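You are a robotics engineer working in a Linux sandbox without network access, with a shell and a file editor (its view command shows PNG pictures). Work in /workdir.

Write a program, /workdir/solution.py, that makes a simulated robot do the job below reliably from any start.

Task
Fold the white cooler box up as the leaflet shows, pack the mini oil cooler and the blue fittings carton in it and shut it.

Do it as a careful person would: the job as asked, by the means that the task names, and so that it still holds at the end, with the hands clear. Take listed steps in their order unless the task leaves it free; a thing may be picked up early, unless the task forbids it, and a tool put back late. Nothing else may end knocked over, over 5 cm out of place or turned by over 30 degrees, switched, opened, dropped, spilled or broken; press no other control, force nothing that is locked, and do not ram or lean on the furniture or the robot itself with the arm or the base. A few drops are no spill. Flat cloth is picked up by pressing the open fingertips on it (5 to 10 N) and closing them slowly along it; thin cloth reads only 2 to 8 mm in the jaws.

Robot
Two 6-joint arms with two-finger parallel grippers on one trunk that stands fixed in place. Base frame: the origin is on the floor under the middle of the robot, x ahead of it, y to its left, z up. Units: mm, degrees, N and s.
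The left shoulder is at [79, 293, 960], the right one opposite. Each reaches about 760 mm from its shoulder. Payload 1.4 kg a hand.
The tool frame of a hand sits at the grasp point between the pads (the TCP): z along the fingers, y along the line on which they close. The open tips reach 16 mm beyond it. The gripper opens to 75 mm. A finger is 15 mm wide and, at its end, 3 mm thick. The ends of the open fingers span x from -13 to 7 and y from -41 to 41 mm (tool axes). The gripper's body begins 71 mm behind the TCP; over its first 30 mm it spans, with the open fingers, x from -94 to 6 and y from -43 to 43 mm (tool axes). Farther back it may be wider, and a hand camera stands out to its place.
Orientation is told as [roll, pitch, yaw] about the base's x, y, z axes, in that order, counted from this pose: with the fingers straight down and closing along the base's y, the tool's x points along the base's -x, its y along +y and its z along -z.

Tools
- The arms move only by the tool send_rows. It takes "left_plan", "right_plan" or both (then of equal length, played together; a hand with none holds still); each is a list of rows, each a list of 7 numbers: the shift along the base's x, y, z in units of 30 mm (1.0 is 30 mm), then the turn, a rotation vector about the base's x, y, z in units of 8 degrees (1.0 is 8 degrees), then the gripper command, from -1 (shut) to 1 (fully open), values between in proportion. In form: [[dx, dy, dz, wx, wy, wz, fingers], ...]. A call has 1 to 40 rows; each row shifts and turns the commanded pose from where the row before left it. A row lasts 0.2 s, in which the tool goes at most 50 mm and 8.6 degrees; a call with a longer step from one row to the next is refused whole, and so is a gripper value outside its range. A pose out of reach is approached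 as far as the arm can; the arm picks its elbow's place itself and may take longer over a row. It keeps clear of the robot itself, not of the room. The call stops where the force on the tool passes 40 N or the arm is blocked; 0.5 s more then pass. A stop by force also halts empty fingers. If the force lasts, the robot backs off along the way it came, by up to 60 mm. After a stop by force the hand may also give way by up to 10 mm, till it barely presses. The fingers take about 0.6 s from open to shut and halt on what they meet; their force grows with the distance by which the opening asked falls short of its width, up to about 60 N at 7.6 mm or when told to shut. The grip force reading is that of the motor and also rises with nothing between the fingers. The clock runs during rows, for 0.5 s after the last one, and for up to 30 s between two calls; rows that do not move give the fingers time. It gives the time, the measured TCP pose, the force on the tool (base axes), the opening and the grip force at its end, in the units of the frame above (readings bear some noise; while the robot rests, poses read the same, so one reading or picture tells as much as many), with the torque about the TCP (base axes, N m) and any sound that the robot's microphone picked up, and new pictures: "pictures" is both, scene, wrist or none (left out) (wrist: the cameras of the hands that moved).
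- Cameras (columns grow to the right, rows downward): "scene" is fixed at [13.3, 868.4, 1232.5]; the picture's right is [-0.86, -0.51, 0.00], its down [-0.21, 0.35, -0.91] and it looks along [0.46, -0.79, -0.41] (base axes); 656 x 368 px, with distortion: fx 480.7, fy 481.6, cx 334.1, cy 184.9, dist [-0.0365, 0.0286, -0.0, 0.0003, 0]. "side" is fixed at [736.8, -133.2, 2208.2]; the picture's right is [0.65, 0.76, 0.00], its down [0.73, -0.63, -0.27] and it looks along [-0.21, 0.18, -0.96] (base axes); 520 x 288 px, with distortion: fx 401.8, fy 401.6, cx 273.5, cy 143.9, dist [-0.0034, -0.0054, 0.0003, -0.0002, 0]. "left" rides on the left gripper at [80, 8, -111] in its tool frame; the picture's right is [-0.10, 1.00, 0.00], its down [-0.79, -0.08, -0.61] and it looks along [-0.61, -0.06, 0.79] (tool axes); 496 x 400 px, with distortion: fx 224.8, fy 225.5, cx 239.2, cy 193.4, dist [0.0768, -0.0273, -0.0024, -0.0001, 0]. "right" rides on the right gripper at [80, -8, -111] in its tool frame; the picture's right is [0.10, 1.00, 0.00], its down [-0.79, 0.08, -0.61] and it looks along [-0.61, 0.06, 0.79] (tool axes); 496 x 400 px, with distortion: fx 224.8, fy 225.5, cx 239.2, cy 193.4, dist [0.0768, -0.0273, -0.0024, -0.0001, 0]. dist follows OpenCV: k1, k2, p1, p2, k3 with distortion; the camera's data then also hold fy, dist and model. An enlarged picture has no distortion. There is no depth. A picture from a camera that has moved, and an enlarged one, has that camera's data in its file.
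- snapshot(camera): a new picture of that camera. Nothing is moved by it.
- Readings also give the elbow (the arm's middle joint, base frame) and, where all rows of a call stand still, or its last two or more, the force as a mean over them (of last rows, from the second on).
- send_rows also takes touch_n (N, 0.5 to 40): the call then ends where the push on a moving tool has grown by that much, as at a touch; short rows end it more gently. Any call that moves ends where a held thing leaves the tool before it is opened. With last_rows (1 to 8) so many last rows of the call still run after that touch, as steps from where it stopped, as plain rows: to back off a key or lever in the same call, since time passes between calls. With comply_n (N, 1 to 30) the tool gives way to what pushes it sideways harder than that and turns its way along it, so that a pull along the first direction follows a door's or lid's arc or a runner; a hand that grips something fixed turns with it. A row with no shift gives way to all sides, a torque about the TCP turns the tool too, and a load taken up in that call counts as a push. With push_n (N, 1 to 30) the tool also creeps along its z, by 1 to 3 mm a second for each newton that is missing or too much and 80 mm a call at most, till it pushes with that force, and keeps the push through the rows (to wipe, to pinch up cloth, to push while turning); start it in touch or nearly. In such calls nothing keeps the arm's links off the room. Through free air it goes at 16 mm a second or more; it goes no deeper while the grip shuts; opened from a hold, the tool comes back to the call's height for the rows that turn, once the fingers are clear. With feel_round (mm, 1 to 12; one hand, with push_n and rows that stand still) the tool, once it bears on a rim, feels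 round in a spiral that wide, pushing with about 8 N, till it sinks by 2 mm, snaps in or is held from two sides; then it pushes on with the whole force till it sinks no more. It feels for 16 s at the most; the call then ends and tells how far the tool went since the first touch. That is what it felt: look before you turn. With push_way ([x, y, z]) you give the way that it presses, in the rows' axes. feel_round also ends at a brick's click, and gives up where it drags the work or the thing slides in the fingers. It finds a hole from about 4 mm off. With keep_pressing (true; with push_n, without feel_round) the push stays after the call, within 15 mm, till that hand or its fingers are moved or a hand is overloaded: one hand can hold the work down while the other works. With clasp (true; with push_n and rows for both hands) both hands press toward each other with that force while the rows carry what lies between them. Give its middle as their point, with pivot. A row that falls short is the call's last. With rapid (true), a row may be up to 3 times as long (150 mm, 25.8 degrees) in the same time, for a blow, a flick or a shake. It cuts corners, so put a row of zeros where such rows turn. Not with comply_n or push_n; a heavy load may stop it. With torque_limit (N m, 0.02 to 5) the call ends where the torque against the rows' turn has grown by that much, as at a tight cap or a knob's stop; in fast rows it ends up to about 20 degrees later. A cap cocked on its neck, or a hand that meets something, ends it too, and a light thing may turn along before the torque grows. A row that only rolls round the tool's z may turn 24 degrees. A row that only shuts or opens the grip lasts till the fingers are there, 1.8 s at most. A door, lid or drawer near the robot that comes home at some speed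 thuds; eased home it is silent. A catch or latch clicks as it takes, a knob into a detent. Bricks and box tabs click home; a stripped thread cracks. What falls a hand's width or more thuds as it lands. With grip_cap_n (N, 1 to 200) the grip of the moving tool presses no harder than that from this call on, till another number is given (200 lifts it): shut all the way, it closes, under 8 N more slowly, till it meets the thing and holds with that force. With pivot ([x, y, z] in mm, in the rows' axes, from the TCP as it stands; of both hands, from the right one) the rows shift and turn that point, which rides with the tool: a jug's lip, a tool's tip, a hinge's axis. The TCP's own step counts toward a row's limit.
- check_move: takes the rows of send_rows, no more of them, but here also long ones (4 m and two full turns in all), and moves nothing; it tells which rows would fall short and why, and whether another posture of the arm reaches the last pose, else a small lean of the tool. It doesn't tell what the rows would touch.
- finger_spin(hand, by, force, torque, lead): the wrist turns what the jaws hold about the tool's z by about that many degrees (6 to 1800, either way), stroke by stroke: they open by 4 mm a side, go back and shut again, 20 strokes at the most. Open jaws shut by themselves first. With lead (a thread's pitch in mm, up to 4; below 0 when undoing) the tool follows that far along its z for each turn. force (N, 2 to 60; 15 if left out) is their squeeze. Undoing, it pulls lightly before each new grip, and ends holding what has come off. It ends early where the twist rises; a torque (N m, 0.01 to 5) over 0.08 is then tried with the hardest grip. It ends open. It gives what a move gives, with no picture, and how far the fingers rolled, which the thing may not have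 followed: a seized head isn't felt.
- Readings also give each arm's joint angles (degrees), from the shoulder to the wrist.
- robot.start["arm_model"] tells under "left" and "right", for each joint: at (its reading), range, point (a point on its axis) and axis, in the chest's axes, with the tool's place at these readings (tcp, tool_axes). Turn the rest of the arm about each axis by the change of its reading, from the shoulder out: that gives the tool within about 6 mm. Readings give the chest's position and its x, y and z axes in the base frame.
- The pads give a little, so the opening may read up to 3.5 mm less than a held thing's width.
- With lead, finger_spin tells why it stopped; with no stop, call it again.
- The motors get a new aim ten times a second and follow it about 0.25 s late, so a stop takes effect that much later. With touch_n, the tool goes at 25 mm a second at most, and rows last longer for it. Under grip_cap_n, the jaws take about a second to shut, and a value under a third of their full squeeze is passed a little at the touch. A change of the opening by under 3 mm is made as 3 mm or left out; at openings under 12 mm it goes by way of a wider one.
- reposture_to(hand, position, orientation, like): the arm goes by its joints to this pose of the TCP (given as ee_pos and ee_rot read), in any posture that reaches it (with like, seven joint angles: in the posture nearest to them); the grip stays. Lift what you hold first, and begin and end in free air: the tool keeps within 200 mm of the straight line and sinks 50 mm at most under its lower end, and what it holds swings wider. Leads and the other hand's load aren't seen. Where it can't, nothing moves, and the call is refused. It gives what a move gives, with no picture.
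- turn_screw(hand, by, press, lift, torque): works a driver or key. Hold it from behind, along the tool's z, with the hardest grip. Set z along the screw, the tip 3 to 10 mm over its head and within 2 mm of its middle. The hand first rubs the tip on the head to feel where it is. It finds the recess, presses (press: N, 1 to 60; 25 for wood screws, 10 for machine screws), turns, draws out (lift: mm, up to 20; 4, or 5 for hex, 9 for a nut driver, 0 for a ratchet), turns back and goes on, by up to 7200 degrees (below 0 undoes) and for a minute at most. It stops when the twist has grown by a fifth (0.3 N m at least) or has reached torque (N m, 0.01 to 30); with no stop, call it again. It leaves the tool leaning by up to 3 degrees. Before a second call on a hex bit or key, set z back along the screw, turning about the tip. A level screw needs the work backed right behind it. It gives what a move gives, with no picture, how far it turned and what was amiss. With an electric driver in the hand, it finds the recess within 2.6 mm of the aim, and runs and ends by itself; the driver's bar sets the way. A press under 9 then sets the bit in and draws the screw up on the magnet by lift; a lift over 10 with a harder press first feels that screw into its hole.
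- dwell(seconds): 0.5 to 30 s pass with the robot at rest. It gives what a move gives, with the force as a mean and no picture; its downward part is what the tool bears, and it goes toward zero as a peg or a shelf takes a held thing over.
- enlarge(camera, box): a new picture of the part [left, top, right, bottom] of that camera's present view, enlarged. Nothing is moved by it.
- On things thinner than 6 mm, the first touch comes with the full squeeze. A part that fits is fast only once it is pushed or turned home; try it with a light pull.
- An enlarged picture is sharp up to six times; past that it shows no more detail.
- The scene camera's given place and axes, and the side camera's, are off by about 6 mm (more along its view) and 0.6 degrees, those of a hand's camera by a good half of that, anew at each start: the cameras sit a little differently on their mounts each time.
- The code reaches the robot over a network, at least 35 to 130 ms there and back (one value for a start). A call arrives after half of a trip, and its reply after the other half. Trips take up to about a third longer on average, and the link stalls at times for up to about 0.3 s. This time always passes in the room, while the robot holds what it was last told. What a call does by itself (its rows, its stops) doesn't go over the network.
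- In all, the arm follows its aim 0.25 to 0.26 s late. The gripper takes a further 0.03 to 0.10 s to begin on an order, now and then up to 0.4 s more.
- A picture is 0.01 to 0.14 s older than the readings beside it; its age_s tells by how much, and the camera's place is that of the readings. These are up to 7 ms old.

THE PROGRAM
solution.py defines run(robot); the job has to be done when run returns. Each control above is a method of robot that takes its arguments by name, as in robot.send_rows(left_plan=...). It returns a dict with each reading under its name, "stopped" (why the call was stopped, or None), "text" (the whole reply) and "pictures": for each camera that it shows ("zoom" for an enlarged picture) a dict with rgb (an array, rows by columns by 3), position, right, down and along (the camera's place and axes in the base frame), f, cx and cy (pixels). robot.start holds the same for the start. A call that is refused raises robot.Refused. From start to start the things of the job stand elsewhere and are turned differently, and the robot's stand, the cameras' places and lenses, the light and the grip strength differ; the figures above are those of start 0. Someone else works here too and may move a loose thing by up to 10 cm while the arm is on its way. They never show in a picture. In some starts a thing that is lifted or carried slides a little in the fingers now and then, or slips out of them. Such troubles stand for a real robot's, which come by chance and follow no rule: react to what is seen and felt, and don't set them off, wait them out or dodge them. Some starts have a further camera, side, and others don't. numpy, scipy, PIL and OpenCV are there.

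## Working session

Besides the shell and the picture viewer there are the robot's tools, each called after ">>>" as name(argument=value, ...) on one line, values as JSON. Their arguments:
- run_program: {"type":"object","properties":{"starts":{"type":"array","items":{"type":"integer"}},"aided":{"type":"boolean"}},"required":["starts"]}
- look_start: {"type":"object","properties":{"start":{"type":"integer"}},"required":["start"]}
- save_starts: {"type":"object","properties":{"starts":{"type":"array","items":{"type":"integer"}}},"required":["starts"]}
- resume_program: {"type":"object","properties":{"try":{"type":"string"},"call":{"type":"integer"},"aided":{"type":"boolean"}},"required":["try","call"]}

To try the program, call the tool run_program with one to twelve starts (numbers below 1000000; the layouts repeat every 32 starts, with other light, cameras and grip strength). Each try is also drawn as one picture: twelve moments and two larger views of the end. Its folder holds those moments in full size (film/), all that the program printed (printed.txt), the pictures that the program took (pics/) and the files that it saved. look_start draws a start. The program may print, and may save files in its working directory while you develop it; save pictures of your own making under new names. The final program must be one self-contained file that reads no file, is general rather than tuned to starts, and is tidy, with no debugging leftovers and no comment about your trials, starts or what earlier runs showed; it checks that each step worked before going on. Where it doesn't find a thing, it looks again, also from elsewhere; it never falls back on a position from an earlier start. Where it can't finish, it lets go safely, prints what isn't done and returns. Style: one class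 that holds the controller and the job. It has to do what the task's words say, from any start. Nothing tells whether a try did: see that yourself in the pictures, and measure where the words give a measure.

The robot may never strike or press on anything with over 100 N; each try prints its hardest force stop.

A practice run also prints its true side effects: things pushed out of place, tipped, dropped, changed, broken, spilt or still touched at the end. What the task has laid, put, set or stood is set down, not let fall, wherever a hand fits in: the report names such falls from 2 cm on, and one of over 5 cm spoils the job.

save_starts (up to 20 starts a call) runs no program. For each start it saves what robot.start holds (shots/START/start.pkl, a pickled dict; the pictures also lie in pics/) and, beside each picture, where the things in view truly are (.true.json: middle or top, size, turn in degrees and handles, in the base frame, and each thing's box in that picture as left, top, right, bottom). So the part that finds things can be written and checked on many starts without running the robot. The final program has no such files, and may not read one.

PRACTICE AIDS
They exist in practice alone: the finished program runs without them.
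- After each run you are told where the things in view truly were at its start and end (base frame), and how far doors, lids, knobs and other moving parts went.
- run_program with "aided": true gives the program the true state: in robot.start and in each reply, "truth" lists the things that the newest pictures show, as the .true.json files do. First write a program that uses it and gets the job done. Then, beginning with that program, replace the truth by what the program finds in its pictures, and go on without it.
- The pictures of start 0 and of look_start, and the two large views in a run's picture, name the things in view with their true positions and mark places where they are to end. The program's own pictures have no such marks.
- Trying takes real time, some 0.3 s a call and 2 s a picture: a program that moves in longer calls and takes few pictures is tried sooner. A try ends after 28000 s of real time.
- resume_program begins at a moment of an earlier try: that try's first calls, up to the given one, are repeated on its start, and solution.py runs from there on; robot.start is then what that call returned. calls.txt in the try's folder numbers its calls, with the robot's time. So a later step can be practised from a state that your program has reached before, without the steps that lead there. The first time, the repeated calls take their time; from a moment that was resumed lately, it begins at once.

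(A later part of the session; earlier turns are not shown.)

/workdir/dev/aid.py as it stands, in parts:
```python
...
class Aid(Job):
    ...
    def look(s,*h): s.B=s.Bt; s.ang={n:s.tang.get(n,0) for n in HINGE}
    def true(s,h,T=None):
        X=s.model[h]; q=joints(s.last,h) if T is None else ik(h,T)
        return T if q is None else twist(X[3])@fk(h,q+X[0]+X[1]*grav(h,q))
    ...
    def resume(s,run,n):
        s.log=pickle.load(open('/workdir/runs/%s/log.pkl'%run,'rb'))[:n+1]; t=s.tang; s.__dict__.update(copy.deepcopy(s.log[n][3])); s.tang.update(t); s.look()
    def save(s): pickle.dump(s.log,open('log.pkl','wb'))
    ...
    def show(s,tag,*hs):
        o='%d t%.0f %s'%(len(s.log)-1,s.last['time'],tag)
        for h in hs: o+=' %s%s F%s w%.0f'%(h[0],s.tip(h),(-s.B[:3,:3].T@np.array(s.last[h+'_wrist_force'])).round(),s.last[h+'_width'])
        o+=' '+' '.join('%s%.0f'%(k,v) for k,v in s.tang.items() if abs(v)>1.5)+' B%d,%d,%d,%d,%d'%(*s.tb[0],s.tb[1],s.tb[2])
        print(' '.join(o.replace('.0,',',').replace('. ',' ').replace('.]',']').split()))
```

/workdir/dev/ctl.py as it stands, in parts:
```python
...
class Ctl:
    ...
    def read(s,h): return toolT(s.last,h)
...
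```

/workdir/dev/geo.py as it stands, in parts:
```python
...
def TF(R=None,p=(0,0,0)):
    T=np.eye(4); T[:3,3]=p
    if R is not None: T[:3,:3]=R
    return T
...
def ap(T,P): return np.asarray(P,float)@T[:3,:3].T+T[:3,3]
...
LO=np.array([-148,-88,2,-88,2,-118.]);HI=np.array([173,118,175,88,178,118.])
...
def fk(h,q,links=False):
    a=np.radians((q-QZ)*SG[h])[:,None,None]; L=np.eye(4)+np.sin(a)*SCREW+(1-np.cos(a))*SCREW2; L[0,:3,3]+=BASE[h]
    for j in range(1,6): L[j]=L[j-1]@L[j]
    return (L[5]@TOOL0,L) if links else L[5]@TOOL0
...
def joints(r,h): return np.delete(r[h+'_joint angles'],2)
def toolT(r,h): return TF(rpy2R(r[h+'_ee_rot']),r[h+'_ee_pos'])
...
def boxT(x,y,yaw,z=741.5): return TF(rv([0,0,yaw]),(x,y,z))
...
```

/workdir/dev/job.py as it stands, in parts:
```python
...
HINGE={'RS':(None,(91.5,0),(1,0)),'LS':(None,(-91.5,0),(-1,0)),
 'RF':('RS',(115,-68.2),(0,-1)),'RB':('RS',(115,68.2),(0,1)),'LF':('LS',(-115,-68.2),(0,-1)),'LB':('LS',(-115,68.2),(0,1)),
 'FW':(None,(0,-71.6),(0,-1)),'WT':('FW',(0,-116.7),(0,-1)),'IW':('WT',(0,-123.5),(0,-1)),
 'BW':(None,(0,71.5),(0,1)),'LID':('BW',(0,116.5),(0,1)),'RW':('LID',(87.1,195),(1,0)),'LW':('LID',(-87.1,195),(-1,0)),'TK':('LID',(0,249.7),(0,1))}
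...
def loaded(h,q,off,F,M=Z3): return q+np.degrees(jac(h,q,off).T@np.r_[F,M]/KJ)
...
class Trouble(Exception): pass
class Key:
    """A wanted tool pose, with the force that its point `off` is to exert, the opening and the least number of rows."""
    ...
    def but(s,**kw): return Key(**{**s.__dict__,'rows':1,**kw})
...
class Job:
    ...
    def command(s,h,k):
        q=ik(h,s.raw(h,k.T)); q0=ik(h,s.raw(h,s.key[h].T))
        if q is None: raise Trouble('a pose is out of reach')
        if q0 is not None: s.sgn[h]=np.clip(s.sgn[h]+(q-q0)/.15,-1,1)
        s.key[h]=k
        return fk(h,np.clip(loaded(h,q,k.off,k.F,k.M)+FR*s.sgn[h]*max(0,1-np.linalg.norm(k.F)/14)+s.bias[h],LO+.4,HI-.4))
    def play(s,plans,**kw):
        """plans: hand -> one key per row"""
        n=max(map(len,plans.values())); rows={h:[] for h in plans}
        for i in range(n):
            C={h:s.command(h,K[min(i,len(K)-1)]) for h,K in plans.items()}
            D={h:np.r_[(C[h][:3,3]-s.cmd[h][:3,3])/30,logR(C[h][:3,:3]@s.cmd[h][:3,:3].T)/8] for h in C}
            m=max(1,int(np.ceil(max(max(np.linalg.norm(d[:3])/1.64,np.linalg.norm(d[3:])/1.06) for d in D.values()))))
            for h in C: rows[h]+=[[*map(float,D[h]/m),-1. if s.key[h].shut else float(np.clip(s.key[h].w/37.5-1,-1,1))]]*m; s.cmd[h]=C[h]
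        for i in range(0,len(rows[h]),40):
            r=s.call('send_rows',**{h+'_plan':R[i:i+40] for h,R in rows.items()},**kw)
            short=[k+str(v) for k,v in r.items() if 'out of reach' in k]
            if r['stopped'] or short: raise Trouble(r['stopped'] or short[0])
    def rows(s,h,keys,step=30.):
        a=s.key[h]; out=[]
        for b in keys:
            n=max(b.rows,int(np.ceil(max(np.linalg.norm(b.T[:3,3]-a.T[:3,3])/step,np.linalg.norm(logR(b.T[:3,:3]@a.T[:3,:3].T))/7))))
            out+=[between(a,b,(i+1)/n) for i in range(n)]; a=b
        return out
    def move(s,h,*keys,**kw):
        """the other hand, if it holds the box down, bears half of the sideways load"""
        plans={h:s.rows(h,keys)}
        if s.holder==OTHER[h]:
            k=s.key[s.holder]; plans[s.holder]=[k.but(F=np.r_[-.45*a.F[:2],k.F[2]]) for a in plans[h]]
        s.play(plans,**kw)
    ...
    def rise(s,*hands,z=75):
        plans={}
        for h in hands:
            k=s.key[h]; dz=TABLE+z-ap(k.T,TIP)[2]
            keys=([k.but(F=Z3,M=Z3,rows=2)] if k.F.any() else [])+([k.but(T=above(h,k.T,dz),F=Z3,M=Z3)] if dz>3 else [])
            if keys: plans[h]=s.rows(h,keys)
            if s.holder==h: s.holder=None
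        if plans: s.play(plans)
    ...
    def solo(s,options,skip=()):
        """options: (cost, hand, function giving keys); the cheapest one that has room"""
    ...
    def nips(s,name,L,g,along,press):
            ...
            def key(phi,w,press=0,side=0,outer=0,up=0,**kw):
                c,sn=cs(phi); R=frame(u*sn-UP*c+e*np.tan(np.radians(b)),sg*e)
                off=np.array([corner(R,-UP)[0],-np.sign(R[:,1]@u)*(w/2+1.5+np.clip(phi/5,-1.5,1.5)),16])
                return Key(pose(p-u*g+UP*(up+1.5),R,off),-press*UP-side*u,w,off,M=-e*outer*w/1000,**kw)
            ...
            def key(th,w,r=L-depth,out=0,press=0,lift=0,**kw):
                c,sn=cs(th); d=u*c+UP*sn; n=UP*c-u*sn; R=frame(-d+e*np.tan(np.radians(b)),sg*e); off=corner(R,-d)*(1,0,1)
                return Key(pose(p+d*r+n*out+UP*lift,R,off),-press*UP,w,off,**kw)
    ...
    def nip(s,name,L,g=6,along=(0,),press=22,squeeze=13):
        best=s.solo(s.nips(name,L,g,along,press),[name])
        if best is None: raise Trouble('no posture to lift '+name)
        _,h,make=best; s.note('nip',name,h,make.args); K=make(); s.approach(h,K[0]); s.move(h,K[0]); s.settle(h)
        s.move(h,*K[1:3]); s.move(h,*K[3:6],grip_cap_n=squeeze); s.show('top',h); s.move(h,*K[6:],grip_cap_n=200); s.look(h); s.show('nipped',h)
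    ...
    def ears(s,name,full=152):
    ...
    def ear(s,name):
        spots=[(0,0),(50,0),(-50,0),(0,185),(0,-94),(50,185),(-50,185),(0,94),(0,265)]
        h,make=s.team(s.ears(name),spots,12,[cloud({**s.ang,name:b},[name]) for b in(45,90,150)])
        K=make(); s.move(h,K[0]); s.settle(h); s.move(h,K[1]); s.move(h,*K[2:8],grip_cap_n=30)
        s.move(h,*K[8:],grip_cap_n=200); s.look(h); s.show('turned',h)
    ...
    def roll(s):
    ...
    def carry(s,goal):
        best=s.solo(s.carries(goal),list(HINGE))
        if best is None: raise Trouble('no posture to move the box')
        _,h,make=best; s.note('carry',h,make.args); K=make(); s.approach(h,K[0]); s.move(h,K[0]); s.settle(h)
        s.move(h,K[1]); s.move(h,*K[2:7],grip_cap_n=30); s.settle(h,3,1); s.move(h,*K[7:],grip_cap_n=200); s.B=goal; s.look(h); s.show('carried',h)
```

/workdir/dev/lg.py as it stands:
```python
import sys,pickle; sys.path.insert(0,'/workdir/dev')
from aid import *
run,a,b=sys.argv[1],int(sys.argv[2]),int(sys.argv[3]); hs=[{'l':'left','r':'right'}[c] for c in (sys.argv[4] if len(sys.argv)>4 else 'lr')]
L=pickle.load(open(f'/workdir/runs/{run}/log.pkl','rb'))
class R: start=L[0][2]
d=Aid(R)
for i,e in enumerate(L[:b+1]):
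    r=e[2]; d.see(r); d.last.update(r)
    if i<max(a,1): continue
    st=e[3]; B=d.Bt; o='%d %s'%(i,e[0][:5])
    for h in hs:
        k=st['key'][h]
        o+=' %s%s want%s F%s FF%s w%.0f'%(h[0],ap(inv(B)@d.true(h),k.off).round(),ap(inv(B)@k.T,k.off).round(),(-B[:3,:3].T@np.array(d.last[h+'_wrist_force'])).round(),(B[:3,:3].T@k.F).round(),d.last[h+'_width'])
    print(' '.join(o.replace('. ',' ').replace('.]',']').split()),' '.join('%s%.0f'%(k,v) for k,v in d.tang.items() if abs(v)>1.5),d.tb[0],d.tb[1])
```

```bash
cd /workdir; cat runs/037_start10/printed.txt | head -40; ls runs/040_start10 runs/040_start10/film runs/040_start10/pics
```

```text
   nip IW left (15, 0, 1, 50)
50 t110 top l[ -11.8 -112.4 -5.7] F[ 3 6 -22] w43 LS81 RS80 WT8 IW49 B419,79,742,-41,0
51 t113 nipped l[ -11 -114.6 36.3] F[ 3 -1 1] w67 LS81 RS80 WT3 IW20 B418,82,742,-42,0
   carry left ('LS', 20, 0, 1)
57 t125 carried l[-96.9 18.3 57.6] F[ 0 -1 2] w22 LS81 RS80 WT3 IW20 B368,43,742,0,0
   team right cost 9 gap 72 holder [  0.  185.    1.5] [ 1.4 -0.3 -9.9] -12.0
   (-12, 1, 0, 152)
65 t143 over r[ 70.3 -36.3 28.5] F[2 0 1] w2 LS81 RS86 RF149 WT3 IW20 B365,44,743,-2,1
66 t147 turned r[ 77.2 -71.4 64.4] F[-0 -0 0] w20 LS81 RS79 RF76 WT3 IW20 B365,44,742,-2,0
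   team right cost 0 gap 62 holder [ -4.7 184.5   1.5] [ 1.4 -0.3 -9.9] -12.0
   (0, -1, 28, 152)
74 t163 over r[-76.2 -40.6 33.9] F[3 3 1] w2 LS87 RS79 LF151 RF76 WT3 IW20 BW-2 LID2 B365,43,743,-2,0
75 t167 turned r[-65.3 -73.8 68.8] F[ 0 1 -0] w20 LS81 RS79 LF77 RF76 WT3 IW20 B365,43,742,-2,0
   team left cost 16 gap 57 holder [ -0.  -94.    1.5] [ 2.5  2.3 -9.4] -12.0
   (12, -1, 28, 152)
83 t184 over l[-77.6 38.6 29.5] F[-1 0 1] w2 LS87 RS79 LF77 RF76 LB151 WT3 IW20 B364,44,742,-2,0
84 t188 turned l[-65.5 67.6 68.9] F[-0 1 1] w20 LS81 RS79 LF77 RF76 LB77 WT3 IW20 B364,44,742,-2,0
   team left cost 11 gap 70 holder [  0.  -94.    1.5] [ 4.   3.5 -8.5] -12.0
   (0, 1, 0, 152)
90 t205 over l[76.5 38.7 26.5] F[-3 1 -1] w2 LS81 RS88 LF77 RF76 LB77 RB148 WT3 IW20 B366,46,742,-2,0
91 t209 turned l[65.3 73.7 61.1] F[ 2 -1 1] w20 LS81 RS78 LF77 RF76 LB77 RB76 WT3 IW20 B366,46,741,-2,0
   team right cost 9 gap 54 holder [-0.  30.   1.5] [-0.6 -6.9 -7.2] -22.0
   (20, 0, 1)
98 t223 [-158 7] r[ 23.7 -159 7.7] F[ 3 2 -0] w0 LS81 RS78 LF77 RF76 LB77 RB76 WT3 IW20 B367,45,741,-1,0
99 t224 [-151 27] r[ 23.8 -149.6 29.5] F[-1 1 1] w0 LS81 RS78 LF77 RF76 LB77 RB76 FW8 WT7 IW29 B367,45,741,-1,0
100 t225 [-131 54] r[ 24.2 -126.3 57.5] F[-0 2 2] w0 LS81 RS78 LF77 RF76 LB77 RB76 FW25 WT12 IW38 B367,45,741,-1,0
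101 t226 [-97 76] r[ 23.8 -89.5 78.9] F[-0 3 0] w0 LS79 RS77 LF79 RF78 LB77 RB76 FW54 WT13 IW41 B367,45,741,-1,0
102 t227 [-55 78] r[ 24.2 -43.1 80 ] F[ 1 2 -0] w0 LS77 RS75 LF90 RF90 LB77 RB76 FW89 WT11 IW36 B367,45,741,-1,0
103 t228 [-43 69] r[ 23.9 -31.2 70.5] F[ 2 4 -4] w12 LS77 RS76 LF93 RF93 LB77 RB76 FW91 WT11 IW52 B367,45,741,-1,0
104 t229 [-36 53] r[ 21.7 -52.5 37 ] F[ 1 2 -1] w47 LS77 RS77 LF79 RF79 LB77 RB76 FW57 WT4 IW29 B367,45,741,-1,0
105 t230 [-37 39] r[ 18.2 -61.2 18.2] F[ 2 4 -3] w37 LS76 RS76 LF80 RF80 LB77 RB76 FW60 WT4 IW29 B367,45,741,-1,0
106 t232 [-41 28] r[ 18.3 -64.3 11 ] F[ 0 1 -2] w32 LS76 RS75 LF81 RF81 LB77 RB76 FW64 WT4 IW29 B367,45,741,-1,0
107 t233 [-49 20] r[ 19.4 -73.7 8.8] F[-0 3 -6] w25 LS76 RS75 LF80 RF80 LB77 RB76 FW62 WT4 IW29 B367,45,741,-1,0
TROUBLE stopped in row 3 (right hand): the held thing left the tool; the commanded pose is now the measured one
runs/040_start10:
calls.txt
film
film.png
log.pkl
printed.txt
solution.py

runs/040_start10/film:
00_95s.png
01_102s.png
02_102s.png
03_111s.png
04_117s.png
05_117s.png
06_125s.png
07_125s.png
08_133s.png
09_146s.png
10_146s.png
11_146s.pngls: cannot access 'runs/040_start10/pics': No such file or directory
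```

```bash
cd /workdir; cat > solution.py <<'E'
import sys; sys.path.insert(0,'/workdir/dev')
from aid import *
def run(robot):
    s=Aid(robot); s.resume('040_start10',67)
    try:
        h='right'; K=[o[2] for o in s.ears('RF') if o[1]==h and o[2].args==(-12,1,0,152)][0]()
        s.move(h,K[2],grip_cap_n=30); s.show('pinched',h,'left')
        for k in s.rows(h,K[3:8])[1::2]:
            s.move(h,k); s.show('roll',h,'left')
    except Trouble as e: print('TROUBLE',e)
    finally: s.save()
E
```

```text
(no output)
```

>>> resume_program(try="040_start10", call=67, aided=true)

```text
start 10: the program ran to its end; ended at 156 s after 10 calls; force stops 0; side effects: parcel lid is still touched; parcel right front ear is still touched; picture: runs/041_start10/film.png
truly, at the start (base frame, mm): white cooler box middle [433.0, -16.0, 741.0], turned -72.0 degrees; mini oil cooler middle [583.0, -263.0, 753.0], turned 40.0 degrees; white cooler box inside top [435.0, -15.0, 743.0], turned -72.0 degrees; blue fittings carton middle [413.0, -254.0, 753.0], turned 122.0 degrees; folded blue t-shirt middle [482.0, 516.0, 769.0], turned -89.0 degrees; folded blue t-shirt middle [490.0, 507.0, 749.0], turned -91.0 degrees; white cooler box right front ear middle [377.0, -154.0, 741.0], turned to -0.0 degrees (shut 90.0, open 0.0); white cooler box inner wall middle [295.0, -61.0, 741.0], turned to 0.0 degrees (shut 90.0, open 0.0); white cooler box wall top middle [319.0, -53.0, 741.0], turned to -0.0 degrees (shut 90.0, open 0.0); white cooler box right side middle [469.0, -124.0, 741.0], turned to 0.0 degrees (shut 90.0, open 0.0); white cooler box front wall middle [344.0, -45.0, 741.0], turned to -0.0 degrees (shut 90.0, open 0.0); white cooler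 box left side middle [397.0, 93.0, 741.0], turned to 0.0 degrees (shut 90.0, open 0.0); white cooler box left back ear middle [486.0, 122.0, 741.0], turned to 0.0 degrees (shut 90.0, open 0.0); white cooler box left front ear middle [306.0, 62.0, 741.0], turned to -0.0 degrees (shut 90.0, open 0.0); white cooler box right back ear middle [558.0, -94.0, 741.0], turned to 0.0 degrees (shut 90.0, open 0.0); white cooler box left lid wing middle [577.0, 142.0, 741.0], turned to 0.0 degrees (shut 90.0, open 0.0)
truly, at the end (base frame, mm): white cooler box middle [356.0, 87.0, 742.0], turned -25.0 degrees; mini oil cooler middle [583.0, -263.0, 753.0], turned 40.0 degrees; white cooler box inside top [356.0, 89.0, 743.0], turned -25.0 degrees; blue fittings carton middle [413.0, -254.0, 753.0], turned 122.0 degrees; white cooler box right front ear middle [414.0, -45.0, 757.0], turned to -1.8 degrees (shut 90.0, open 0.0); white cooler box lid middle [432.0, 254.0, 741.0], turned to 0.0 degrees (shut 90.0, open 0.0); white cooler box back wall middle [395.0, 173.0, 742.0], turned to -0.0 degrees (shut 90.0, open 0.0); white cooler box right side middle [453.0, 43.0, 758.0], turned to 45.0 degrees (shut 90.0, open 0.0); white cooler box left lid wing middle [338.0, 300.0, 742.0], turned to 0.7 degrees (shut 90.0, open 0.0); white cooler box left back ear middle [305.0, 213.0, 763.0], turned to -0.5 degrees (shut 90.0, open 0.0); white cooler box lid flap middle [467.0, 331.0, 742.0], turned to 0.0 degrees (shut 90.0, open 0.0); white cooler box front wall middle [316.0, 2.0, 742.0], turned to 0.5 degrees (shut 90.0, open 0.0); white cooler box wall top middle [306.0, -22.0, 743.0], turned to 20.4 degrees (shut 90.0, open 0.0); white cooler box right lid wing middle [527.0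, 214.0, 742.0], turned to 0.7 degrees (shut 90.0, open 0.0); white cooler box inner wall middle [296.0, -43.0, 753.0], turned to 1.9 degrees (shut 90.0, open 0.0); white cooler box right back ear middle [492.0, 128.0, 757.0], turned to -0.3 degrees (shut 90.0, open 0.0)
truly, parts that move: white cooler box right front ear turns from 90 (shut) to 0 (open) degrees: -0 at the start, -1.8 to 4.3 on the way, -1.8 at the end; white cooler box inner wall turns from 90 (shut) to 0 (open) degrees: 0 at the start, 0 to 12.9 on the way, 1.9 at the end; white cooler box wall top turns from 90 (shut) to 0 (open) degrees: -0 at the start, -0 to 44.6 on the way, 20.4 at the end; white cooler box right side turns from 90 (shut) to 0 (open) degrees: 0 at the start, 0 to 86.4 on the way, 45 at the end; white cooler box front wall turns from 90 (shut) to 0 (open) degrees: -0 at the start, -0.2 to 1.8 on the way, 0.5 at the end; white cooler box left side turns from 90 (shut) to 0 (open) degrees: 0 at the start, 0 to 80.8 on the way, 79.4 at the end; white cooler box left back ear turns from 90 (shut) to 0 (open) degrees: 0 at the start, -1.1 to 0 on the way, -0.5 at the end; white cooler box left front ear turns from 90 (shut) to 0 (open) degrees: -0 at the start, -1.1 to -0 on the way, -1.1 at the end
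68 t141 pinched r[ 95.6 -106.5 23.5] F[-1 0 1] w2 l[ -3.3 186.5 1.1] F[ -1 -1 -11] w0 LS79 RS86 WT20 IW2 B377,40,742,0,0
69 t142 roll r[ 87.4 -108 25.5] F[-2 1 0] w3 l[ -3.3 186.5 1.1] F[ 1 -1 -11] w0 LS79 RS85 RF2 WT20 IW2 B372,40,743,-1,1
70 t144 roll r[ 78.3 -109.3 27.2] F[-1 2 -1] w6 l[ -2.9 186.7 1.1] F[ 0 -1 -12] w0 LS79 RS81 RF2 WT20 IW2 B366,41,743,-3,1
71 t145 roll r[ 66.6 -109.5 28.8] F[-0 4 -2] w10 l[ -1.6 188.7 0.8] F[ 1 -1 -10] w0 LS79 RS77 RF2 WT20 IW2 BW2 B358,45,744,-7,2
72 t147 roll r[ 55.2 -109.7 29.1] F[ 1 4 -2] w13 l[ 1.3 192.6 0.9] F[ 0 -3 -11] w0 LS79 RS73 RF3 WT20 IW2 BW3 B352,50,745,-10,3
73 t148 roll r[ 41.4 -107.7 31.3] F[ 3 5 -2] w16 l[ 7.3 196.6 1.3] F[-0 -2 -9] w0 LS79 RS70 RF3 WT20 IW2 BW3 B346,60,746,-15,3
74 t150 roll r[ 28.4 -104.6 35.9] F[ 4 7 -6] w18 l[ 11.2 199.9 1.3] F[-1 -3 -9] w0 LS79 RS66 RF4 WT20 IW2 BW4 B340,69,748,-19,5
75 t151 roll r[ 16.6 -102.7 36.4] F[ 6 8 -6] w21 l[ 15.6 203.5 1.4] F[-2 -3 -9] w0 LS79 RS62 RF4 FW2 WT20 IW2 BW4 B336,77,748,-23,5
76 t153 roll r[ 5 -97.5 38 ] F[ 8 9 -6] w24 l[ 19.7 205.2 1.7] F[-1 -4 -7] w0 LS79 RS59 RF4 FW2 WT20 IW2 BW4 LID2 B335,87,749,-27,5
TROUBLE stopped in row 2 (right hand): the held thing left the tool; the commanded pose is now the measured one
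```

```bash
cd /workdir; cat dev/map.py
```

```text
import sys; sys.path.insert(0,'/workdir/dev')
from job import *
from multiprocessing import Pool
class J(Job):
    def __init__(s,B): s.B=B; s.ang={n:0 for n in HINGE}
def reach(s,opts,skip=None):
    if skip is not None:
        b=s.solo(opts,skip); return None if b is None else (b[0],b[1])
    for c,h,m in sorted(opts,key=lambda c:c[0]):
        if room(h,m()) is not None: return c,h
def ear(s,n):
    s.ang[n]=0
    for k in range(1,4):
        r=None
        for c,h,m in sorted(s.ears(n),key=lambda c:c[0]):
            if room(h,m()) is not None: r=m.args[-1]; break
        if r is None: return '-'
        if r>140: return str(k)
        s.ang[n]=.57*r-6.5
    return '-'
def f(a):
    s=J(boxT(*a)); al=(0,48,-48); R=[]
    for n in('RS','LS'): R+=[reach(s,s.nips(n,45,6,al,22),[n]),reach(s,s.turns(n,45,22,138,80,al),[n])]
    R+=[reach(s,s.nips('IW',43,10,(0,),24),['IW'])]
    s.ang.update(RS=80,LS=80); E=''.join(ear(s,n) for n in('RF','LF','RB','LB'))
    s.ang.update(RF=80,LF=80,RB=80,LB=80); R+=[reach(s,s.rolls())]
    o=['-' if r is None else r[1][0].upper() if r[0]<12 else r[1][0] for r in R]
    return ''.join(o[:5])+'.'+E+'.'+o[5]
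if __name__=='__main__':
  with Pool(2) as p:
    for yaw in(-70,-55,-40,-25,0,25):
        for X in(350,380,410):
            print(yaw,X,' '.join(p.map(f,[(X,Y,yaw) for Y in(-40,20,80,140)])),flush=True)
```

```bash
cd /workdir; cat > dev/map2.py <<'E'
import sys; sys.path.insert(0,'/workdir/dev')
from job import *
from multiprocessing import Pool
class J(Job):
    def __init__(s,B): s.B=B; s.ang={n:0 for n in HINGE}
def f(a):
    s=J(boxT(*a)); s.ang.update(RS=80,LS=80,RF=77,LF=77,RB=77,LB=77); o=''
    for skip in(['IW'],['IW','RF','LF']):
        b=s.solo(s.nips('IW',43.1,24,(0,15,-15,30,-30),24),skip); o+=' -' if b is None else ' %s%.0f%s'%(b[1][0],b[0],b[2].args)
    return '%-44s'%o
if __name__=='__main__':
  with Pool(2) as p:
    for yaw in(-20,0,15):
        for X in(350,375):
            print(yaw,X,'|'.join(p.map(f,[(X,Y,yaw) for Y in(0,50,100)])),flush=True)
E
time python dev/map2.py
```

```text
-20 350  l4(15, -7, 1, 50) l2(30, 0, 1, 50)         | l4(15, -7, 1, 50) l1(15, 0, 1, 50)         | l4(15, -7, 1, 50) l1(15, 0, 1, 50)         
-20 375  l4(15, -7, 1, 50) l4(15, -7, 1, 50)        | l4(15, -7, 1, 50) l1(15, 0, 1, 50)         | l4(15, -7, 1, 50) l1(15, 0, 1, 50)         
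0 350  r9(15, -7, 1, 42) r7(15, 0, 1, 34)         | l4(15, -7, 1, 50) l1(15, 0, 1, 50)         | l4(15, -7, 1, 50) l1(15, 0, 1, 50)         
0 375  r10(15, -7, 1, 34) r9(30, 0, 1, 34)        | l4(15, -7, 1, 50) l3(30, 0, 1, 50)         | l4(15, -7, 1, 50) l1(15, 0, 1, 50)         
15 350  r5(15, -7, 1, 50) r5(30, -7, 1, 50)        | l7(15, -7, 1, 42) l3(30, 0, 1, 50)         | l7(15, -7, 1, 42) l1(15, 0, 1, 50)         
15 375  r6(15, -7, 1, 50) r6(30, -7, 1, 50)        | r10(15, -7, 1, 34) l6(30, -7, 1, 50)       | l4(15, -7, 1, 50) l1(15, 0, 1, 50)         
real	0m5.065s
user	0m7.054s
sys	0m0.245s
```

```bash
cd /workdir; cat > solution.py <<'E'
import sys; sys.path.insert(0,'/workdir/dev')
from aid import *
def run(robot):
    s=Aid(robot); s.resume('033_start10',43)
    try:
        s.carry(boxT(368,55,0))
        for n in('RF','LF','LB','RB'):
            if s.ang[n]<70: s.ear(n)
        for i in range(2):
            if s.ang['WT']+s.ang['IW']<17: s.nip('IW',43.1,g=24,along=(15,-15,0),press=24,squeeze=11)
        s.roll()
    except Trouble as e: print('TROUBLE',e)
    finally: s.save()
E
ANG="dict(RS=80,LS=80)" python dev/dry.py 10 033_start10 43 | tail -12
```

```text
   carry left ('LS', 20, 0, 1)
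   team right cost 9 gap 74 holder [  0.  185.    1.5] [ 1.4 -0.3 -9.9] -12.0
   team right cost 0 gap 62 holder [  0.  185.    1.5] [ 1.4 -0.3 -9.9] -12.0
   team left cost 16 gap 53 holder [ -0.  -94.    1.5] [ 2.3  6.5 -7.2] -12.0
   team left cost 11 gap 71 holder [ -0.  -94.    1.5] [ 4.   3.4 -8.5] -12.0
   nip IW left (15, 0, 1, 50)
   nip IW left (15, 0, 1, 50)
   team right cost 8 gap 58 holder [ 0.  30.   1.5] [ 2.9 -6.3 -7.2] -22.0
   (0, 0, 1)
dry ok 64 calls, sim 131 s, cpu 10 s
```

>>> resume_program(try="033_start10", call=43, aided=true)

```text
start 10: the program ran to its end; ended at 210 s after 51 calls; force stops 0; side effects: none; picture: runs/042_start10/film.png
truly, at the start (base frame, mm): white cooler box middle [433.0, -16.0, 741.0], turned -72.0 degrees; mini oil cooler middle [583.0, -263.0, 753.0], turned 40.0 degrees; white cooler box inside top [435.0, -15.0, 743.0], turned -72.0 degrees; blue fittings carton middle [413.0, -254.0, 753.0], turned 122.0 degrees; folded blue t-shirt middle [482.0, 516.0, 769.0], turned -89.0 degrees; folded blue t-shirt middle [490.0, 507.0, 749.0], turned -91.0 degrees; white cooler box right front ear middle [377.0, -154.0, 741.0], turned to -0.0 degrees (shut 90.0, open 0.0); white cooler box inner wall middle [295.0, -61.0, 741.0], turned to 0.0 degrees (shut 90.0, open 0.0); white cooler box wall top middle [319.0, -53.0, 741.0], turned to -0.0 degrees (shut 90.0, open 0.0); white cooler box right side middle [469.0, -124.0, 741.0], turned to 0.0 degrees (shut 90.0, open 0.0); white cooler box front wall middle [344.0, -45.0, 741.0], turned to -0.0 degrees (shut 90.0, open 0.0); white cooler box left side middle [397.0, 93.0, 741.0], turned to 0.0 degrees (shut 90.0, open 0.0); white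 cooler box left back ear middle [486.0, 122.0, 741.0], turned to 0.0 degrees (shut 90.0, open 0.0); white cooler box left front ear middle [306.0, 62.0, 741.0], turned to -0.0 degrees (shut 90.0, open 0.0); white cooler box right back ear middle [558.0, -94.0, 741.0], turned to 0.0 degrees (shut 90.0, open 0.0); white cooler box left lid wing middle [577.0, 142.0, 741.0], turned to 0.0 degrees (shut 90.0, open 0.0)
truly, at the end (base frame, mm): white cooler box middle [369.0, 70.0, 742.0], turned 1.0 degrees; mini oil cooler middle [583.0, -263.0, 753.0], turned 40.0 degrees; white cooler box inside top [369.0, 72.0, 743.0], turned 1.0 degrees; blue fittings carton middle [413.0, -254.0, 753.0], turned 122.0 degrees; white cooler box inner wall middle [372.0, -73.0, 752.0], turned to 3.7 degrees (shut 90.0, open 0.0); white cooler box wall top middle [372.0, -50.0, 743.0], turned to 18.1 degrees (shut 90.0, open 0.0); white cooler box front wall middle [371.0, -24.0, 742.0], turned to 0.3 degrees (shut 90.0, open 0.0); white cooler box left front ear middle [303.0, -6.0, 768.0], turned to 77.0 degrees (shut 90.0, open 0.0); white cooler box right front ear middle [438.0, -2.0, 768.0], turned to 77.4 degrees (shut 90.0, open 0.0); white cooler box left side middle [273.0, 68.0, 764.0], turned to 80.1 degrees (shut 90.0, open 0.0); white cooler box right side middle [464.0, 73.0, 764.0], turned to 80.6 degrees (shut 90.0, open 0.0); white cooler box left back ear middle [296.0, 142.0, 768.0], turned to 77.6 degrees (shut 90.0, open 0.0); white cooler box right back ear middle [437.0, 146.0, 768.0], turned to 76.9 degrees (shut 90.0, open 0.0); white cooler box back wall middle [366.0, 164.0, 742.0], turned to -0.0 degrees (shut 90.0, open 0.0); white cooler box lid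 middle [364.0, 253.0, 742.0], turned to -0.0 degrees (shut 90.0, open 0.0); white cooler box left lid wing middle [260.0, 254.0, 742.0], turned to 0.1 degrees (shut 90.0, open 0.0)
truly, parts that move: white cooler box right front ear turns from 90 (shut) to 0 (open) degrees: -0 at the start, -1.1 to 151.6 on the way, 77.4 at the end; white cooler box inner wall turns from 90 (shut) to 0 (open) degrees: 0 at the start, 0 to 3.7 on the way, 3.7 at the end; white cooler box wall top turns from 90 (shut) to 0 (open) degrees: -0 at the start, -0 to 18.1 on the way, 18.1 at the end; white cooler box right side turns from 90 (shut) to 0 (open) degrees: 0 at the start, 0 to 87.4 on the way, 80.6 at the end; white cooler box front wall turns from 90 (shut) to 0 (open) degrees: -0 at the start, -0 to 0.5 on the way, 0.3 at the end; white cooler box left side turns from 90 (shut) to 0 (open) degrees: 0 at the start, 0 to 87.3 on the way, 80.1 at the end; white cooler box left back ear turns from 90 (shut) to 0 (open) degrees: 0 at the start, -1.1 to 151.8 on the way, 77.6 at the end; white cooler box left front ear turns from 90 (shut) to 0 (open) degrees: -0 at the start, -1.1 to 151.2 on the way, 77 at the end
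   carry left ('LS', 20, 0, 1)
51 t112 carried l[-99.5 16.5 61.9] F[1 0 1] w22 LS81 RS80 B367,60,742,1,0
   team right cost 9 gap 74 holder [ -0.  185.    1.5] [ 1.4 -0.3 -9.9] -12.0
60 t135 turned r[ 70 -75.4 64 ] F[-1 -1 1] w20 LS81 RS81 RF78 B368,60,742,1,0
   team right cost 0 gap 62 holder [ -0.5 184.8   1.5] [ 1.4 -0.3 -9.9] -12.0
69 t155 turned r[-69.5 -68.8 67.8] F[-0 0 1] w20 LS80 RS81 LF78 RF78 B368,60,742,1,0
   team left cost 16 gap 53 holder [  0.  -94.    1.5] [ 2.4  6.5 -7.2] -12.0
78 t177 turned l[-68.3 72.2 63.6] F[0 0 1] w20 LS80 RS81 LF77 RF78 LB78 B368,62,742,1,0
   team left cost -4 gap 84 holder [ -1.1 -95.7   1.5] [ 2.4  6.5 -7.2] -12.0
87 t197 turned l[64.9 74 63 ] F[ 2 -0 1] w20 LS80 RS81 LF77 RF78 LB78 RB78 B368,62,742,1,0
   nip IW left (15, -7, 1, 50)
TROUBLE stopped in row 14 (left hand): the arm was blocked (hand on something outside); the commanded pose is now the measured one
```

```bash
cd /workdir; python dev/lg.py 042_start10 88 95 l | sed 's/LS8.*RB78//'; python - <<'E'
import pickle,sys
sys.path.insert(0,'/workdir/dev')
from aid import *
L=pickle.load(open('/workdir/runs/042_start10/log.pkl','rb'))
for i in(93,94):
    r=L[i][2]; print(i,r['text'][:900]); print(len(L[i][1]['left_plan']), ik('left',L[i][3]['cmd']['left']), ik('left',L[i][3]['key']['left'].T), L[i][3]['key']['left'].F, L[i][3]['bias'])
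L=pickle.load(open('/workdir/runs/040_start10/log.pkl','rb'))
for i in(49,50):
    r=L[i][2]; print(i,joints(r,'left'),r['left_wrist_force'],r['left_ee_pos'], ik('left',L[i][3]['cmd']['left']))
E
```

```text
88 send_ l[65 74 75] want[67 74 74] F[0 1 0] FF[0 0 0] w20  [368.0, 63.0, 742.0] 2.0
89 send_ l[ -16 -102 73] want[ -15 -100 75] F[ 3 -2 0] FF[0 0 0] w74  [368.0, 63.0, 742.0] 2.0
90 send_ l[-18 -99 13] want[ -15 -100 13] F[-0 1 -1] FF[0 0 0] w74  [368.0, 63.0, 742.0] 2.0
91 send_ l[-17 -99 9] want[ -15 -100 13] F[ 0 1 -0] FF[0 0 0] w74  [368.0, 63.0, 742.0] 2.0
92 send_ l[ -15 -102 12] want[ -15 -100 13] F[ 1 -2 -0] FF[0 0 0] w74  [368.0, 63.0, 742.0] 2.0
93 send_ l[ -15 -103 0] want[ -15 -100 1] F[ 2 -4 -21] FF[ 0 0 -24] w74  [368.0, 63.0, 742.0] 1.0
94 send_ l[ -14 -114 -2] want[ -16 -108 1] F[ 1 -2 -0] FF[ 0 5 -24] w40 LS80 RS81 LF77 RF77 LB78 RB77 WT18 IW4 [369.0, 70.0, 742.0] 1.0
93 time: 205.8
left_ee_pos: [358.4, -76.2, 757.2]
left_ee_rot: [3.4, -5.2, 0.1]
left_wrist_force: [-1.9, 4.0, 21.1]
left_moment: [-0.35, 0.05, -0.05]
left_width: 74.0
left_grip_force: 0.2
left_joint angles: [49.7, 66.1, 0.0, 52.9, 60.2, 96.2, 50.0]
left_elbow: [229.0, 101.1, 1067.0]
right_ee_pos: [369.0, -322.0, 918.9]
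right_ee_rot: [0.4, 1.9, 0.6]
right_wrist_force: [-1.4, 1.2, -1.0]
right_moment: [-0.02, -0.02, -0.06]
right_width: 0.0
right_grip_force: 41.7
right_joint angles: [-3.6, 20.9, 0.0, 94.0, 67.0, 89.7, -4.2]
right_elbow: [174.1, -307.2, 1207.1]
left joints allow a turn about the tool's z of: [170.0, -60.0]
chest position: [-0.2, 0.1, 960.2]
chest axes: [[1.0, 0.0, 0.0003], [0.0, 1.0, -0.0001], [-0.0003, 0.0001, 1.0]]
7 [49.9 73.6 55.3 55.4 97.6 50.5] [50.1 64.2 56.4 57.3 97.3 51.1] [  0.   0. -24.] {'left': array([-0.2,  0.4, -1.7,  1.1,  0.2, -0.1]), 'right': array([ 0., -0., -0.,  0., -0.,  0.])}
94 time: 210.4
left_ee_pos: [359.4, -53.8, 772.2]
left_ee_rot: [-49.8, -4.0, 5.5]
left_wrist_force: [-0.8, 1.5, 0.5]
left_moment: [-0.06, 0.0, 0.03]
left_width: 39.8
left_grip_force: 0.0
left_joint angles: [34.7, 44.5, 0.0, 115.1, -18.9, 56.3, 50.7]
left_elbow: [229.0, 183.0, 1148.1]
right_ee_pos: [369.8, -321.1, 918.8]
right_ee_rot: [0.5, 1.8, 0.6]
right_wrist_force: [-0.1, -0.7, 0.6]
right_moment: [0.04, 0.03, -0.01]
right_width: 0.0
right_grip_force: 41.6
right_joint angles: [-3.5, 20.9, 0.0, 94.0, 66.8, 89.6, -4.1]
right_elbow: [174.1, -307.2, 1207.1]
left joints allow a turn about the tool's z of: [170.0, -60.0]
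chest position: [-0.0, 0.0, 960.2]
chest axes: [[1.0, 0.0001, 0.0], [-0.0001, 1.0, 0.0], [0.0, 0.0, 1.0]]
stops so far: 1
stopped in row 14 (left hand): the arm was blocked (hand on something outside); the commanded pose is now the measured one
14 [ 33.2  50.8 119.7  -1.7  70.4  45.1] [ 34.4  41.9 118.2 -20.5  56.9  51.5] [ -0.1   5.3 -24. ] {'left': array([-0.2,  0.4, -1.7,  1.1,  0.2, -0.1]), 'right': array([ 0., -0., -0.,  0., -0.,  0.])}
49 [50.5 53.8 78.2 49.6 91.7  7.9] [0.5, 2.4, 23.4] [316.8, -13.0, 757.5] [50.8 60.5 80.2 42.5 89.9  8.4]
50 [ 30.1  64.   69.2  61.2  42.8 -19.6] [-6.1, -3.7, 20.2] [339.1, 8.5, 770.4] [ 28.6  69.4  70.8  49.5  58.4 -24.7]
```

View /workdir/runs/042_start10/film.png

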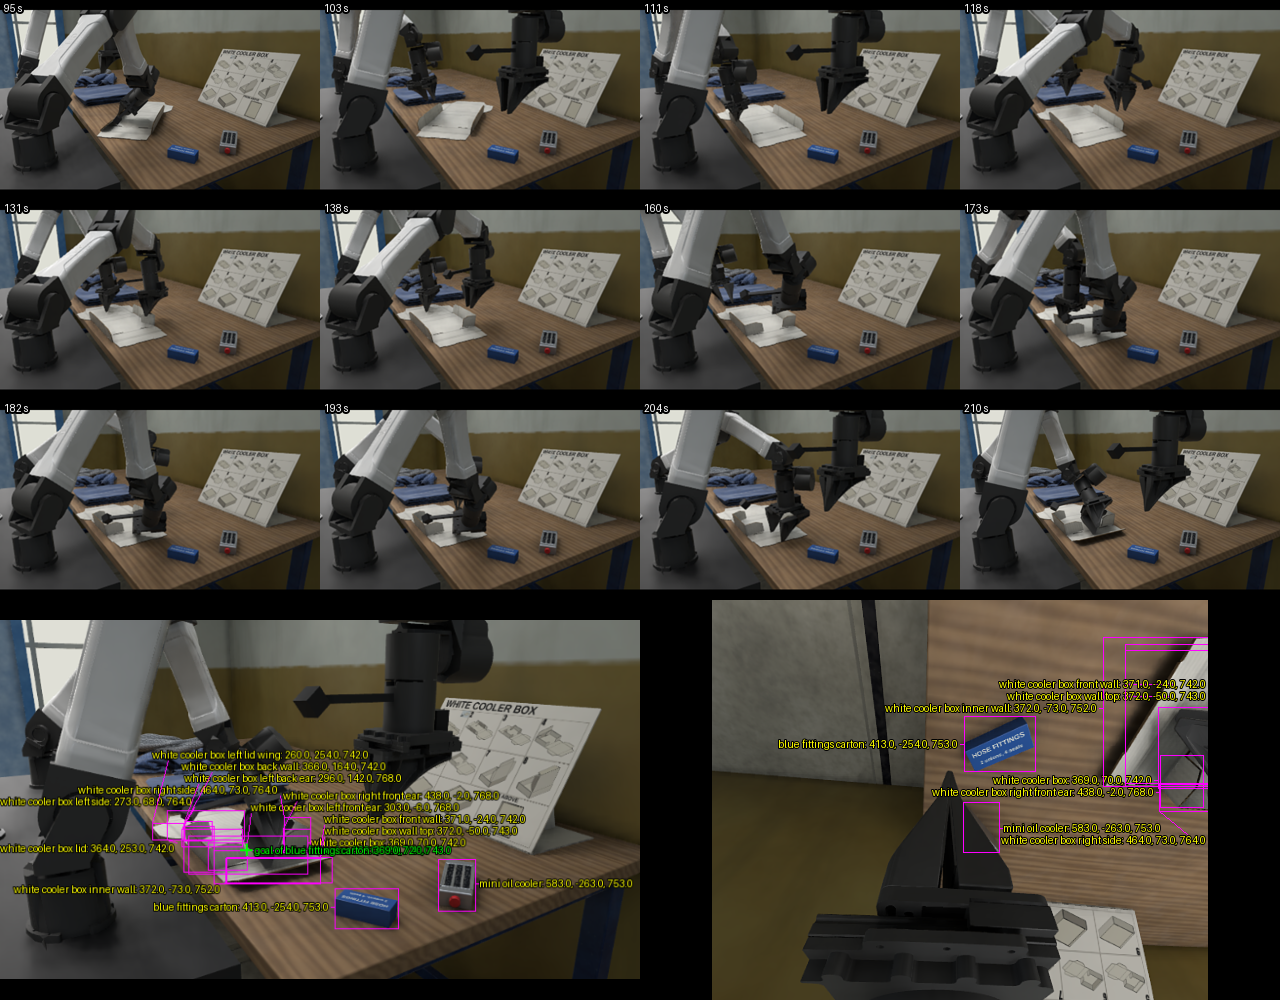

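```bash
cd /workdir; python - <<'E'
s=open('dev/job.py').read()
s=s.replace("""        s.key[h]=k
        return fk(h,np.clip(loaded(h,q,k.off,k.F,k.M)+FR*s.sgn[h]*max(0,1-np.linalg.norm(k.F)/14)+s.bias[h],LO+.4,HI-.4))""",
"""        s.key[h]=k; load=loaded(h,q,k.off,k.F,k.M)-q
        load*=min(1,108/(np.linalg.norm(fk(h,q+load)[:3,3]-fk(h,q)[:3,3])+1))
        return fk(h,np.clip(q+load+FR*s.sgn[h]*max(0,1-np.linalg.norm(k.F)/14)+s.bias[h],LO+.4,HI-.4))
    def anchor(s,*hands):
        for h in hands:
            s.cmd[h]=toolT(s.last,h); s.key[h]=Key(s.true(h),w=s.last[h+'_width']); s.bias[h]=np.zeros(6)
            if s.holder==h: s.holder=None
    def recover(s):
        \"\"\"lets go, draws the fingers back along themselves and lifts both hands\"\"\"
        for h in H:
            k=s.key[h]
            if ap(k.T,TIP)[2]>TABLE+70: continue
            k=k.but(F=Z3,M=Z3,shut=False,w=0 if h==s.holder else min(75,s.last[h+'_width']+14),rows=3); s.holder=None if s.holder==h else s.holder
            s.play({h:s.rows(h,[k,k.but(T=TF(None,UP*8)@k.T@TF(None,(0,0,-25)),rows=3)])},grip_cap_n=200)
        s.rise(*H)""")
s=s.replace("""            if r['stopped'] or short: raise Trouble(r['stopped'] or short[0])""","""            if r['stopped'] or short: s.anchor(*plans); raise Trouble(r['stopped'] or short[0])""")
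open('dev/job.py','w').write(s)
E
cat > solution.py <<'E'
import sys; sys.path.insert(0,'/workdir/dev')
from aid import *
def run(robot):
    s=Aid(robot); s.resume('042_start10',94)
    try:
        s.anchor('left'); s.recover(); s.look(); s.show('recovered')
        s.roll()
    except Trouble as e: print('TROUBLE',e)
    finally: s.save()
E
```

```text
(no output)
```

>>> resume_program(try="042_start10", call=94, aided=true)

```text
start 10: the program ran to its end; ended at 240 s after 23 calls; force stops 0; side effects: parcel is still touched; parcel inner is still touched; picture: runs/043_start10/film.png
truly, at the start (base frame, mm): white cooler box middle [433.0, -16.0, 741.0], turned -72.0 degrees; mini oil cooler middle [583.0, -263.0, 753.0], turned 40.0 degrees; white cooler box inside top [435.0, -15.0, 743.0], turned -72.0 degrees; blue fittings carton middle [413.0, -254.0, 753.0], turned 122.0 degrees; folded blue t-shirt middle [482.0, 516.0, 769.0], turned -89.0 degrees; folded blue t-shirt middle [490.0, 507.0, 749.0], turned -91.0 degrees; white cooler box right front ear middle [377.0, -154.0, 741.0], turned to -0.0 degrees (shut 90.0, open 0.0); white cooler box inner wall middle [295.0, -61.0, 741.0], turned to 0.0 degrees (shut 90.0, open 0.0); white cooler box wall top middle [319.0, -53.0, 741.0], turned to -0.0 degrees (shut 90.0, open 0.0); white cooler box right side middle [469.0, -124.0, 741.0], turned to 0.0 degrees (shut 90.0, open 0.0); white cooler box front wall middle [344.0, -45.0, 741.0], turned to -0.0 degrees (shut 90.0, open 0.0); white cooler box left side middle [397.0, 93.0, 741.0], turned to 0.0 degrees (shut 90.0, open 0.0); white cooler box left back ear middle [486.0, 122.0, 741.0], turned to 0.0 degrees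 (shut 90.0, open 0.0); white cooler box left front ear middle [306.0, 62.0, 741.0], turned to -0.0 degrees (shut 90.0, open 0.0); white cooler box right back ear middle [558.0, -94.0, 741.0], turned to 0.0 degrees (shut 90.0, open 0.0); white cooler box left lid wing middle [577.0, 142.0, 741.0], turned to 0.0 degrees (shut 90.0, open 0.0)
truly, at the end (base frame, mm): white cooler box middle [368.0, 73.0, 741.0], turned 1.0 degrees; mini oil cooler middle [583.0, -263.0, 753.0], turned 40.0 degrees; white cooler box inside top [368.0, 75.0, 743.0], turned 1.0 degrees; blue fittings carton middle [413.0, -254.0, 753.0], turned 122.0 degrees; white cooler box wall top middle [369.0, 6.0, 787.0], turned to 75.3 degrees (shut 90.0, open 0.0); white cooler box inner wall middle [369.0, 32.0, 790.0], turned to 8.9 degrees (shut 90.0, open 0.0); white cooler box front wall middle [369.0, 2.0, 764.0], turned to 91.7 degrees (shut 90.0, open 0.0); white cooler box back wall middle [366.0, 167.0, 741.0], turned to 0.2 degrees (shut 90.0, open 0.0); white cooler box left back ear middle [298.0, 146.0, 766.0], turned to 77.6 degrees (shut 90.0, open 0.0); white cooler box right back ear middle [435.0, 149.0, 766.0], turned to 76.9 degrees (shut 90.0, open 0.0); white cooler box right side middle [461.0, 75.0, 764.0], turned to 85.4 degrees (shut 90.0, open 0.0); white cooler box left side middle [275.0, 71.0, 764.0], turned to 85.4 degrees (shut 90.0, open 0.0); white cooler box left front ear middle [302.0, 15.0, 766.0], turned to 113.7 degrees (shut 90.0, open 0.0); white cooler box lid middle [364.0, 256.0, 742.0], turned to -0.0 degrees (shut 90.0, open 0.0); white cooler box left lid wing middle [260.0, 257.0, 742.0], turned to 0.1 degrees (shut 90.0, open 0.0); white cooler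 box right lid wing middle [468.0, 261.0, 742.0], turned to 0.3 degrees (shut 90.0, open 0.0)
truly, parts that move: white cooler box right front ear turns from 90 (shut) to 0 (open) degrees: -0 at the start, -1.1 to 151.6 on the way, 113.6 at the end; white cooler box inner wall turns from 90 (shut) to 0 (open) degrees: 0 at the start, 0 to 15.4 on the way, 8.9 at the end; white cooler box wall top turns from 90 (shut) to 0 (open) degrees: -0 at the start, -0 to 76.6 on the way, 75.3 at the end; white cooler box right side turns from 90 (shut) to 0 (open) degrees: 0 at the start, 0 to 87.4 on the way, 85.4 at the end; white cooler box front wall turns from 90 (shut) to 0 (open) degrees: -0 at the start, -0 to 92.1 on the way, 91.7 at the end; white cooler box left side turns from 90 (shut) to 0 (open) degrees: 0 at the start, 0 to 87.3 on the way, 85.4 at the end; white cooler box left back ear turns from 90 (shut) to 0 (open) degrees: 0 at the start, -1.1 to 151.8 on the way, 77.6 at the end; white cooler box left front ear turns from 90 (shut) to 0 (open) degrees: -0 at the start, -1.1 to 151.2 on the way, 113.7 at the end
96 t213 recovered LS80 RS81 LF77 RF77 LB78 RB77 WT18 IW4 B368,73,742,1,0
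   team right cost 9 gap 56 holder [ 0.  30.   1.5] [-0.4 -6.9 -7.2] -22.0
   (20, 0, 1)
102 t225 [-159 6] r[ 26.8 -159.6 7.6] F[ 1 -1 -1] w0 LS80 RS81 LF77 RF77 LB78 RB77 WT18 IW4 B368,73,741,1,0
103 t226 [-147 32] r[ 27 -146.4 33.8] F[-1 1 2] w0 LS80 RS81 LF77 RF77 LB78 RB77 FW9 WT29 IW9 B368,73,741,1,0
104 t227 [-123 56] r[ 26.6 -124.3 55 ] F[0 3 1] w0 LS80 RS81 LF77 RF77 LB78 RB77 FW20 WT42 IW14 B368,73,741,1,0
106 t229 [-88 71] r[ 25.3 -87 73.5] F[-3 2 -1] w0 LS80 RS80 LF77 RF78 LB78 RB77 FW45 WT54 IW14 B368,73,741,1,0
108 t231 [-52 69] r[ 24.8 -47.8 74.6] F[ 1 2 -3] w30 LS76 RS77 LF85 RF86 LB78 RB77 FW76 WT53 IW13 B368,73,741,1,0
109 t232 [-42 58] r[ 25.1 -37.7 82.5] F[ 0 4 -15] w50 LS76 RS77 LF84 RF84 LB78 RB77 FW72 WT62 IW10 B368,73,741,1,0
110 t233 [-39 46] r[ 25.3 -35.7 79.7] F[ 2 5 -22] w49 LS80 RS80 LF93 RF92 LB78 RB77 FW74 WT77 IW7 B368,73,741,1,0
111 t234 [-41 38] r[ 25 -28.6 67.5] F[ 2 5 -15] w35 LS84 RS84 LF113 RF113 LB78 RB77 FW92 WT73 IW6 B368,73,741,1,0
112 t236 [-44 31] r[ 25.1 -30.5 60.1] F[ 1 5 -16] w28 LS84 RS84 LF114 RF113 LB78 RB77 FW92 WT74 IW6 B368,73,741,1,0
113 t237 [-50 25] r[ 25.2 -35.2 54.3] F[ 3 5 -15] w22 LS84 RS84 LF114 RF113 LB78 RB77 FW92 WT74 IW6 B368,73,741,1,0
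114 t238 [-56 22] r[ 25.5 -41.2 50 ] F[ 1 5 -16] w15 LS84 RS84 LF114 RF113 LB78 RB77 FW92 WT74 IW6 B368,73,741,1,0
115 t239 [-63 20] r[ 25.3 -48.1 47.6] F[ 1 5 -14] w8 LS84 RS85 LF114 RF113 LB78 RB77 FW92 WT74 IW7 B368,73,741,1,0
116 t240 shut r[ 25.6 -49.2 47.4] F[ 0 4 -14] w0 LS85 RS85 LF114 RF114 LB78 RB77 FW92 WT75 IW9 B368,73,741,1,0
```

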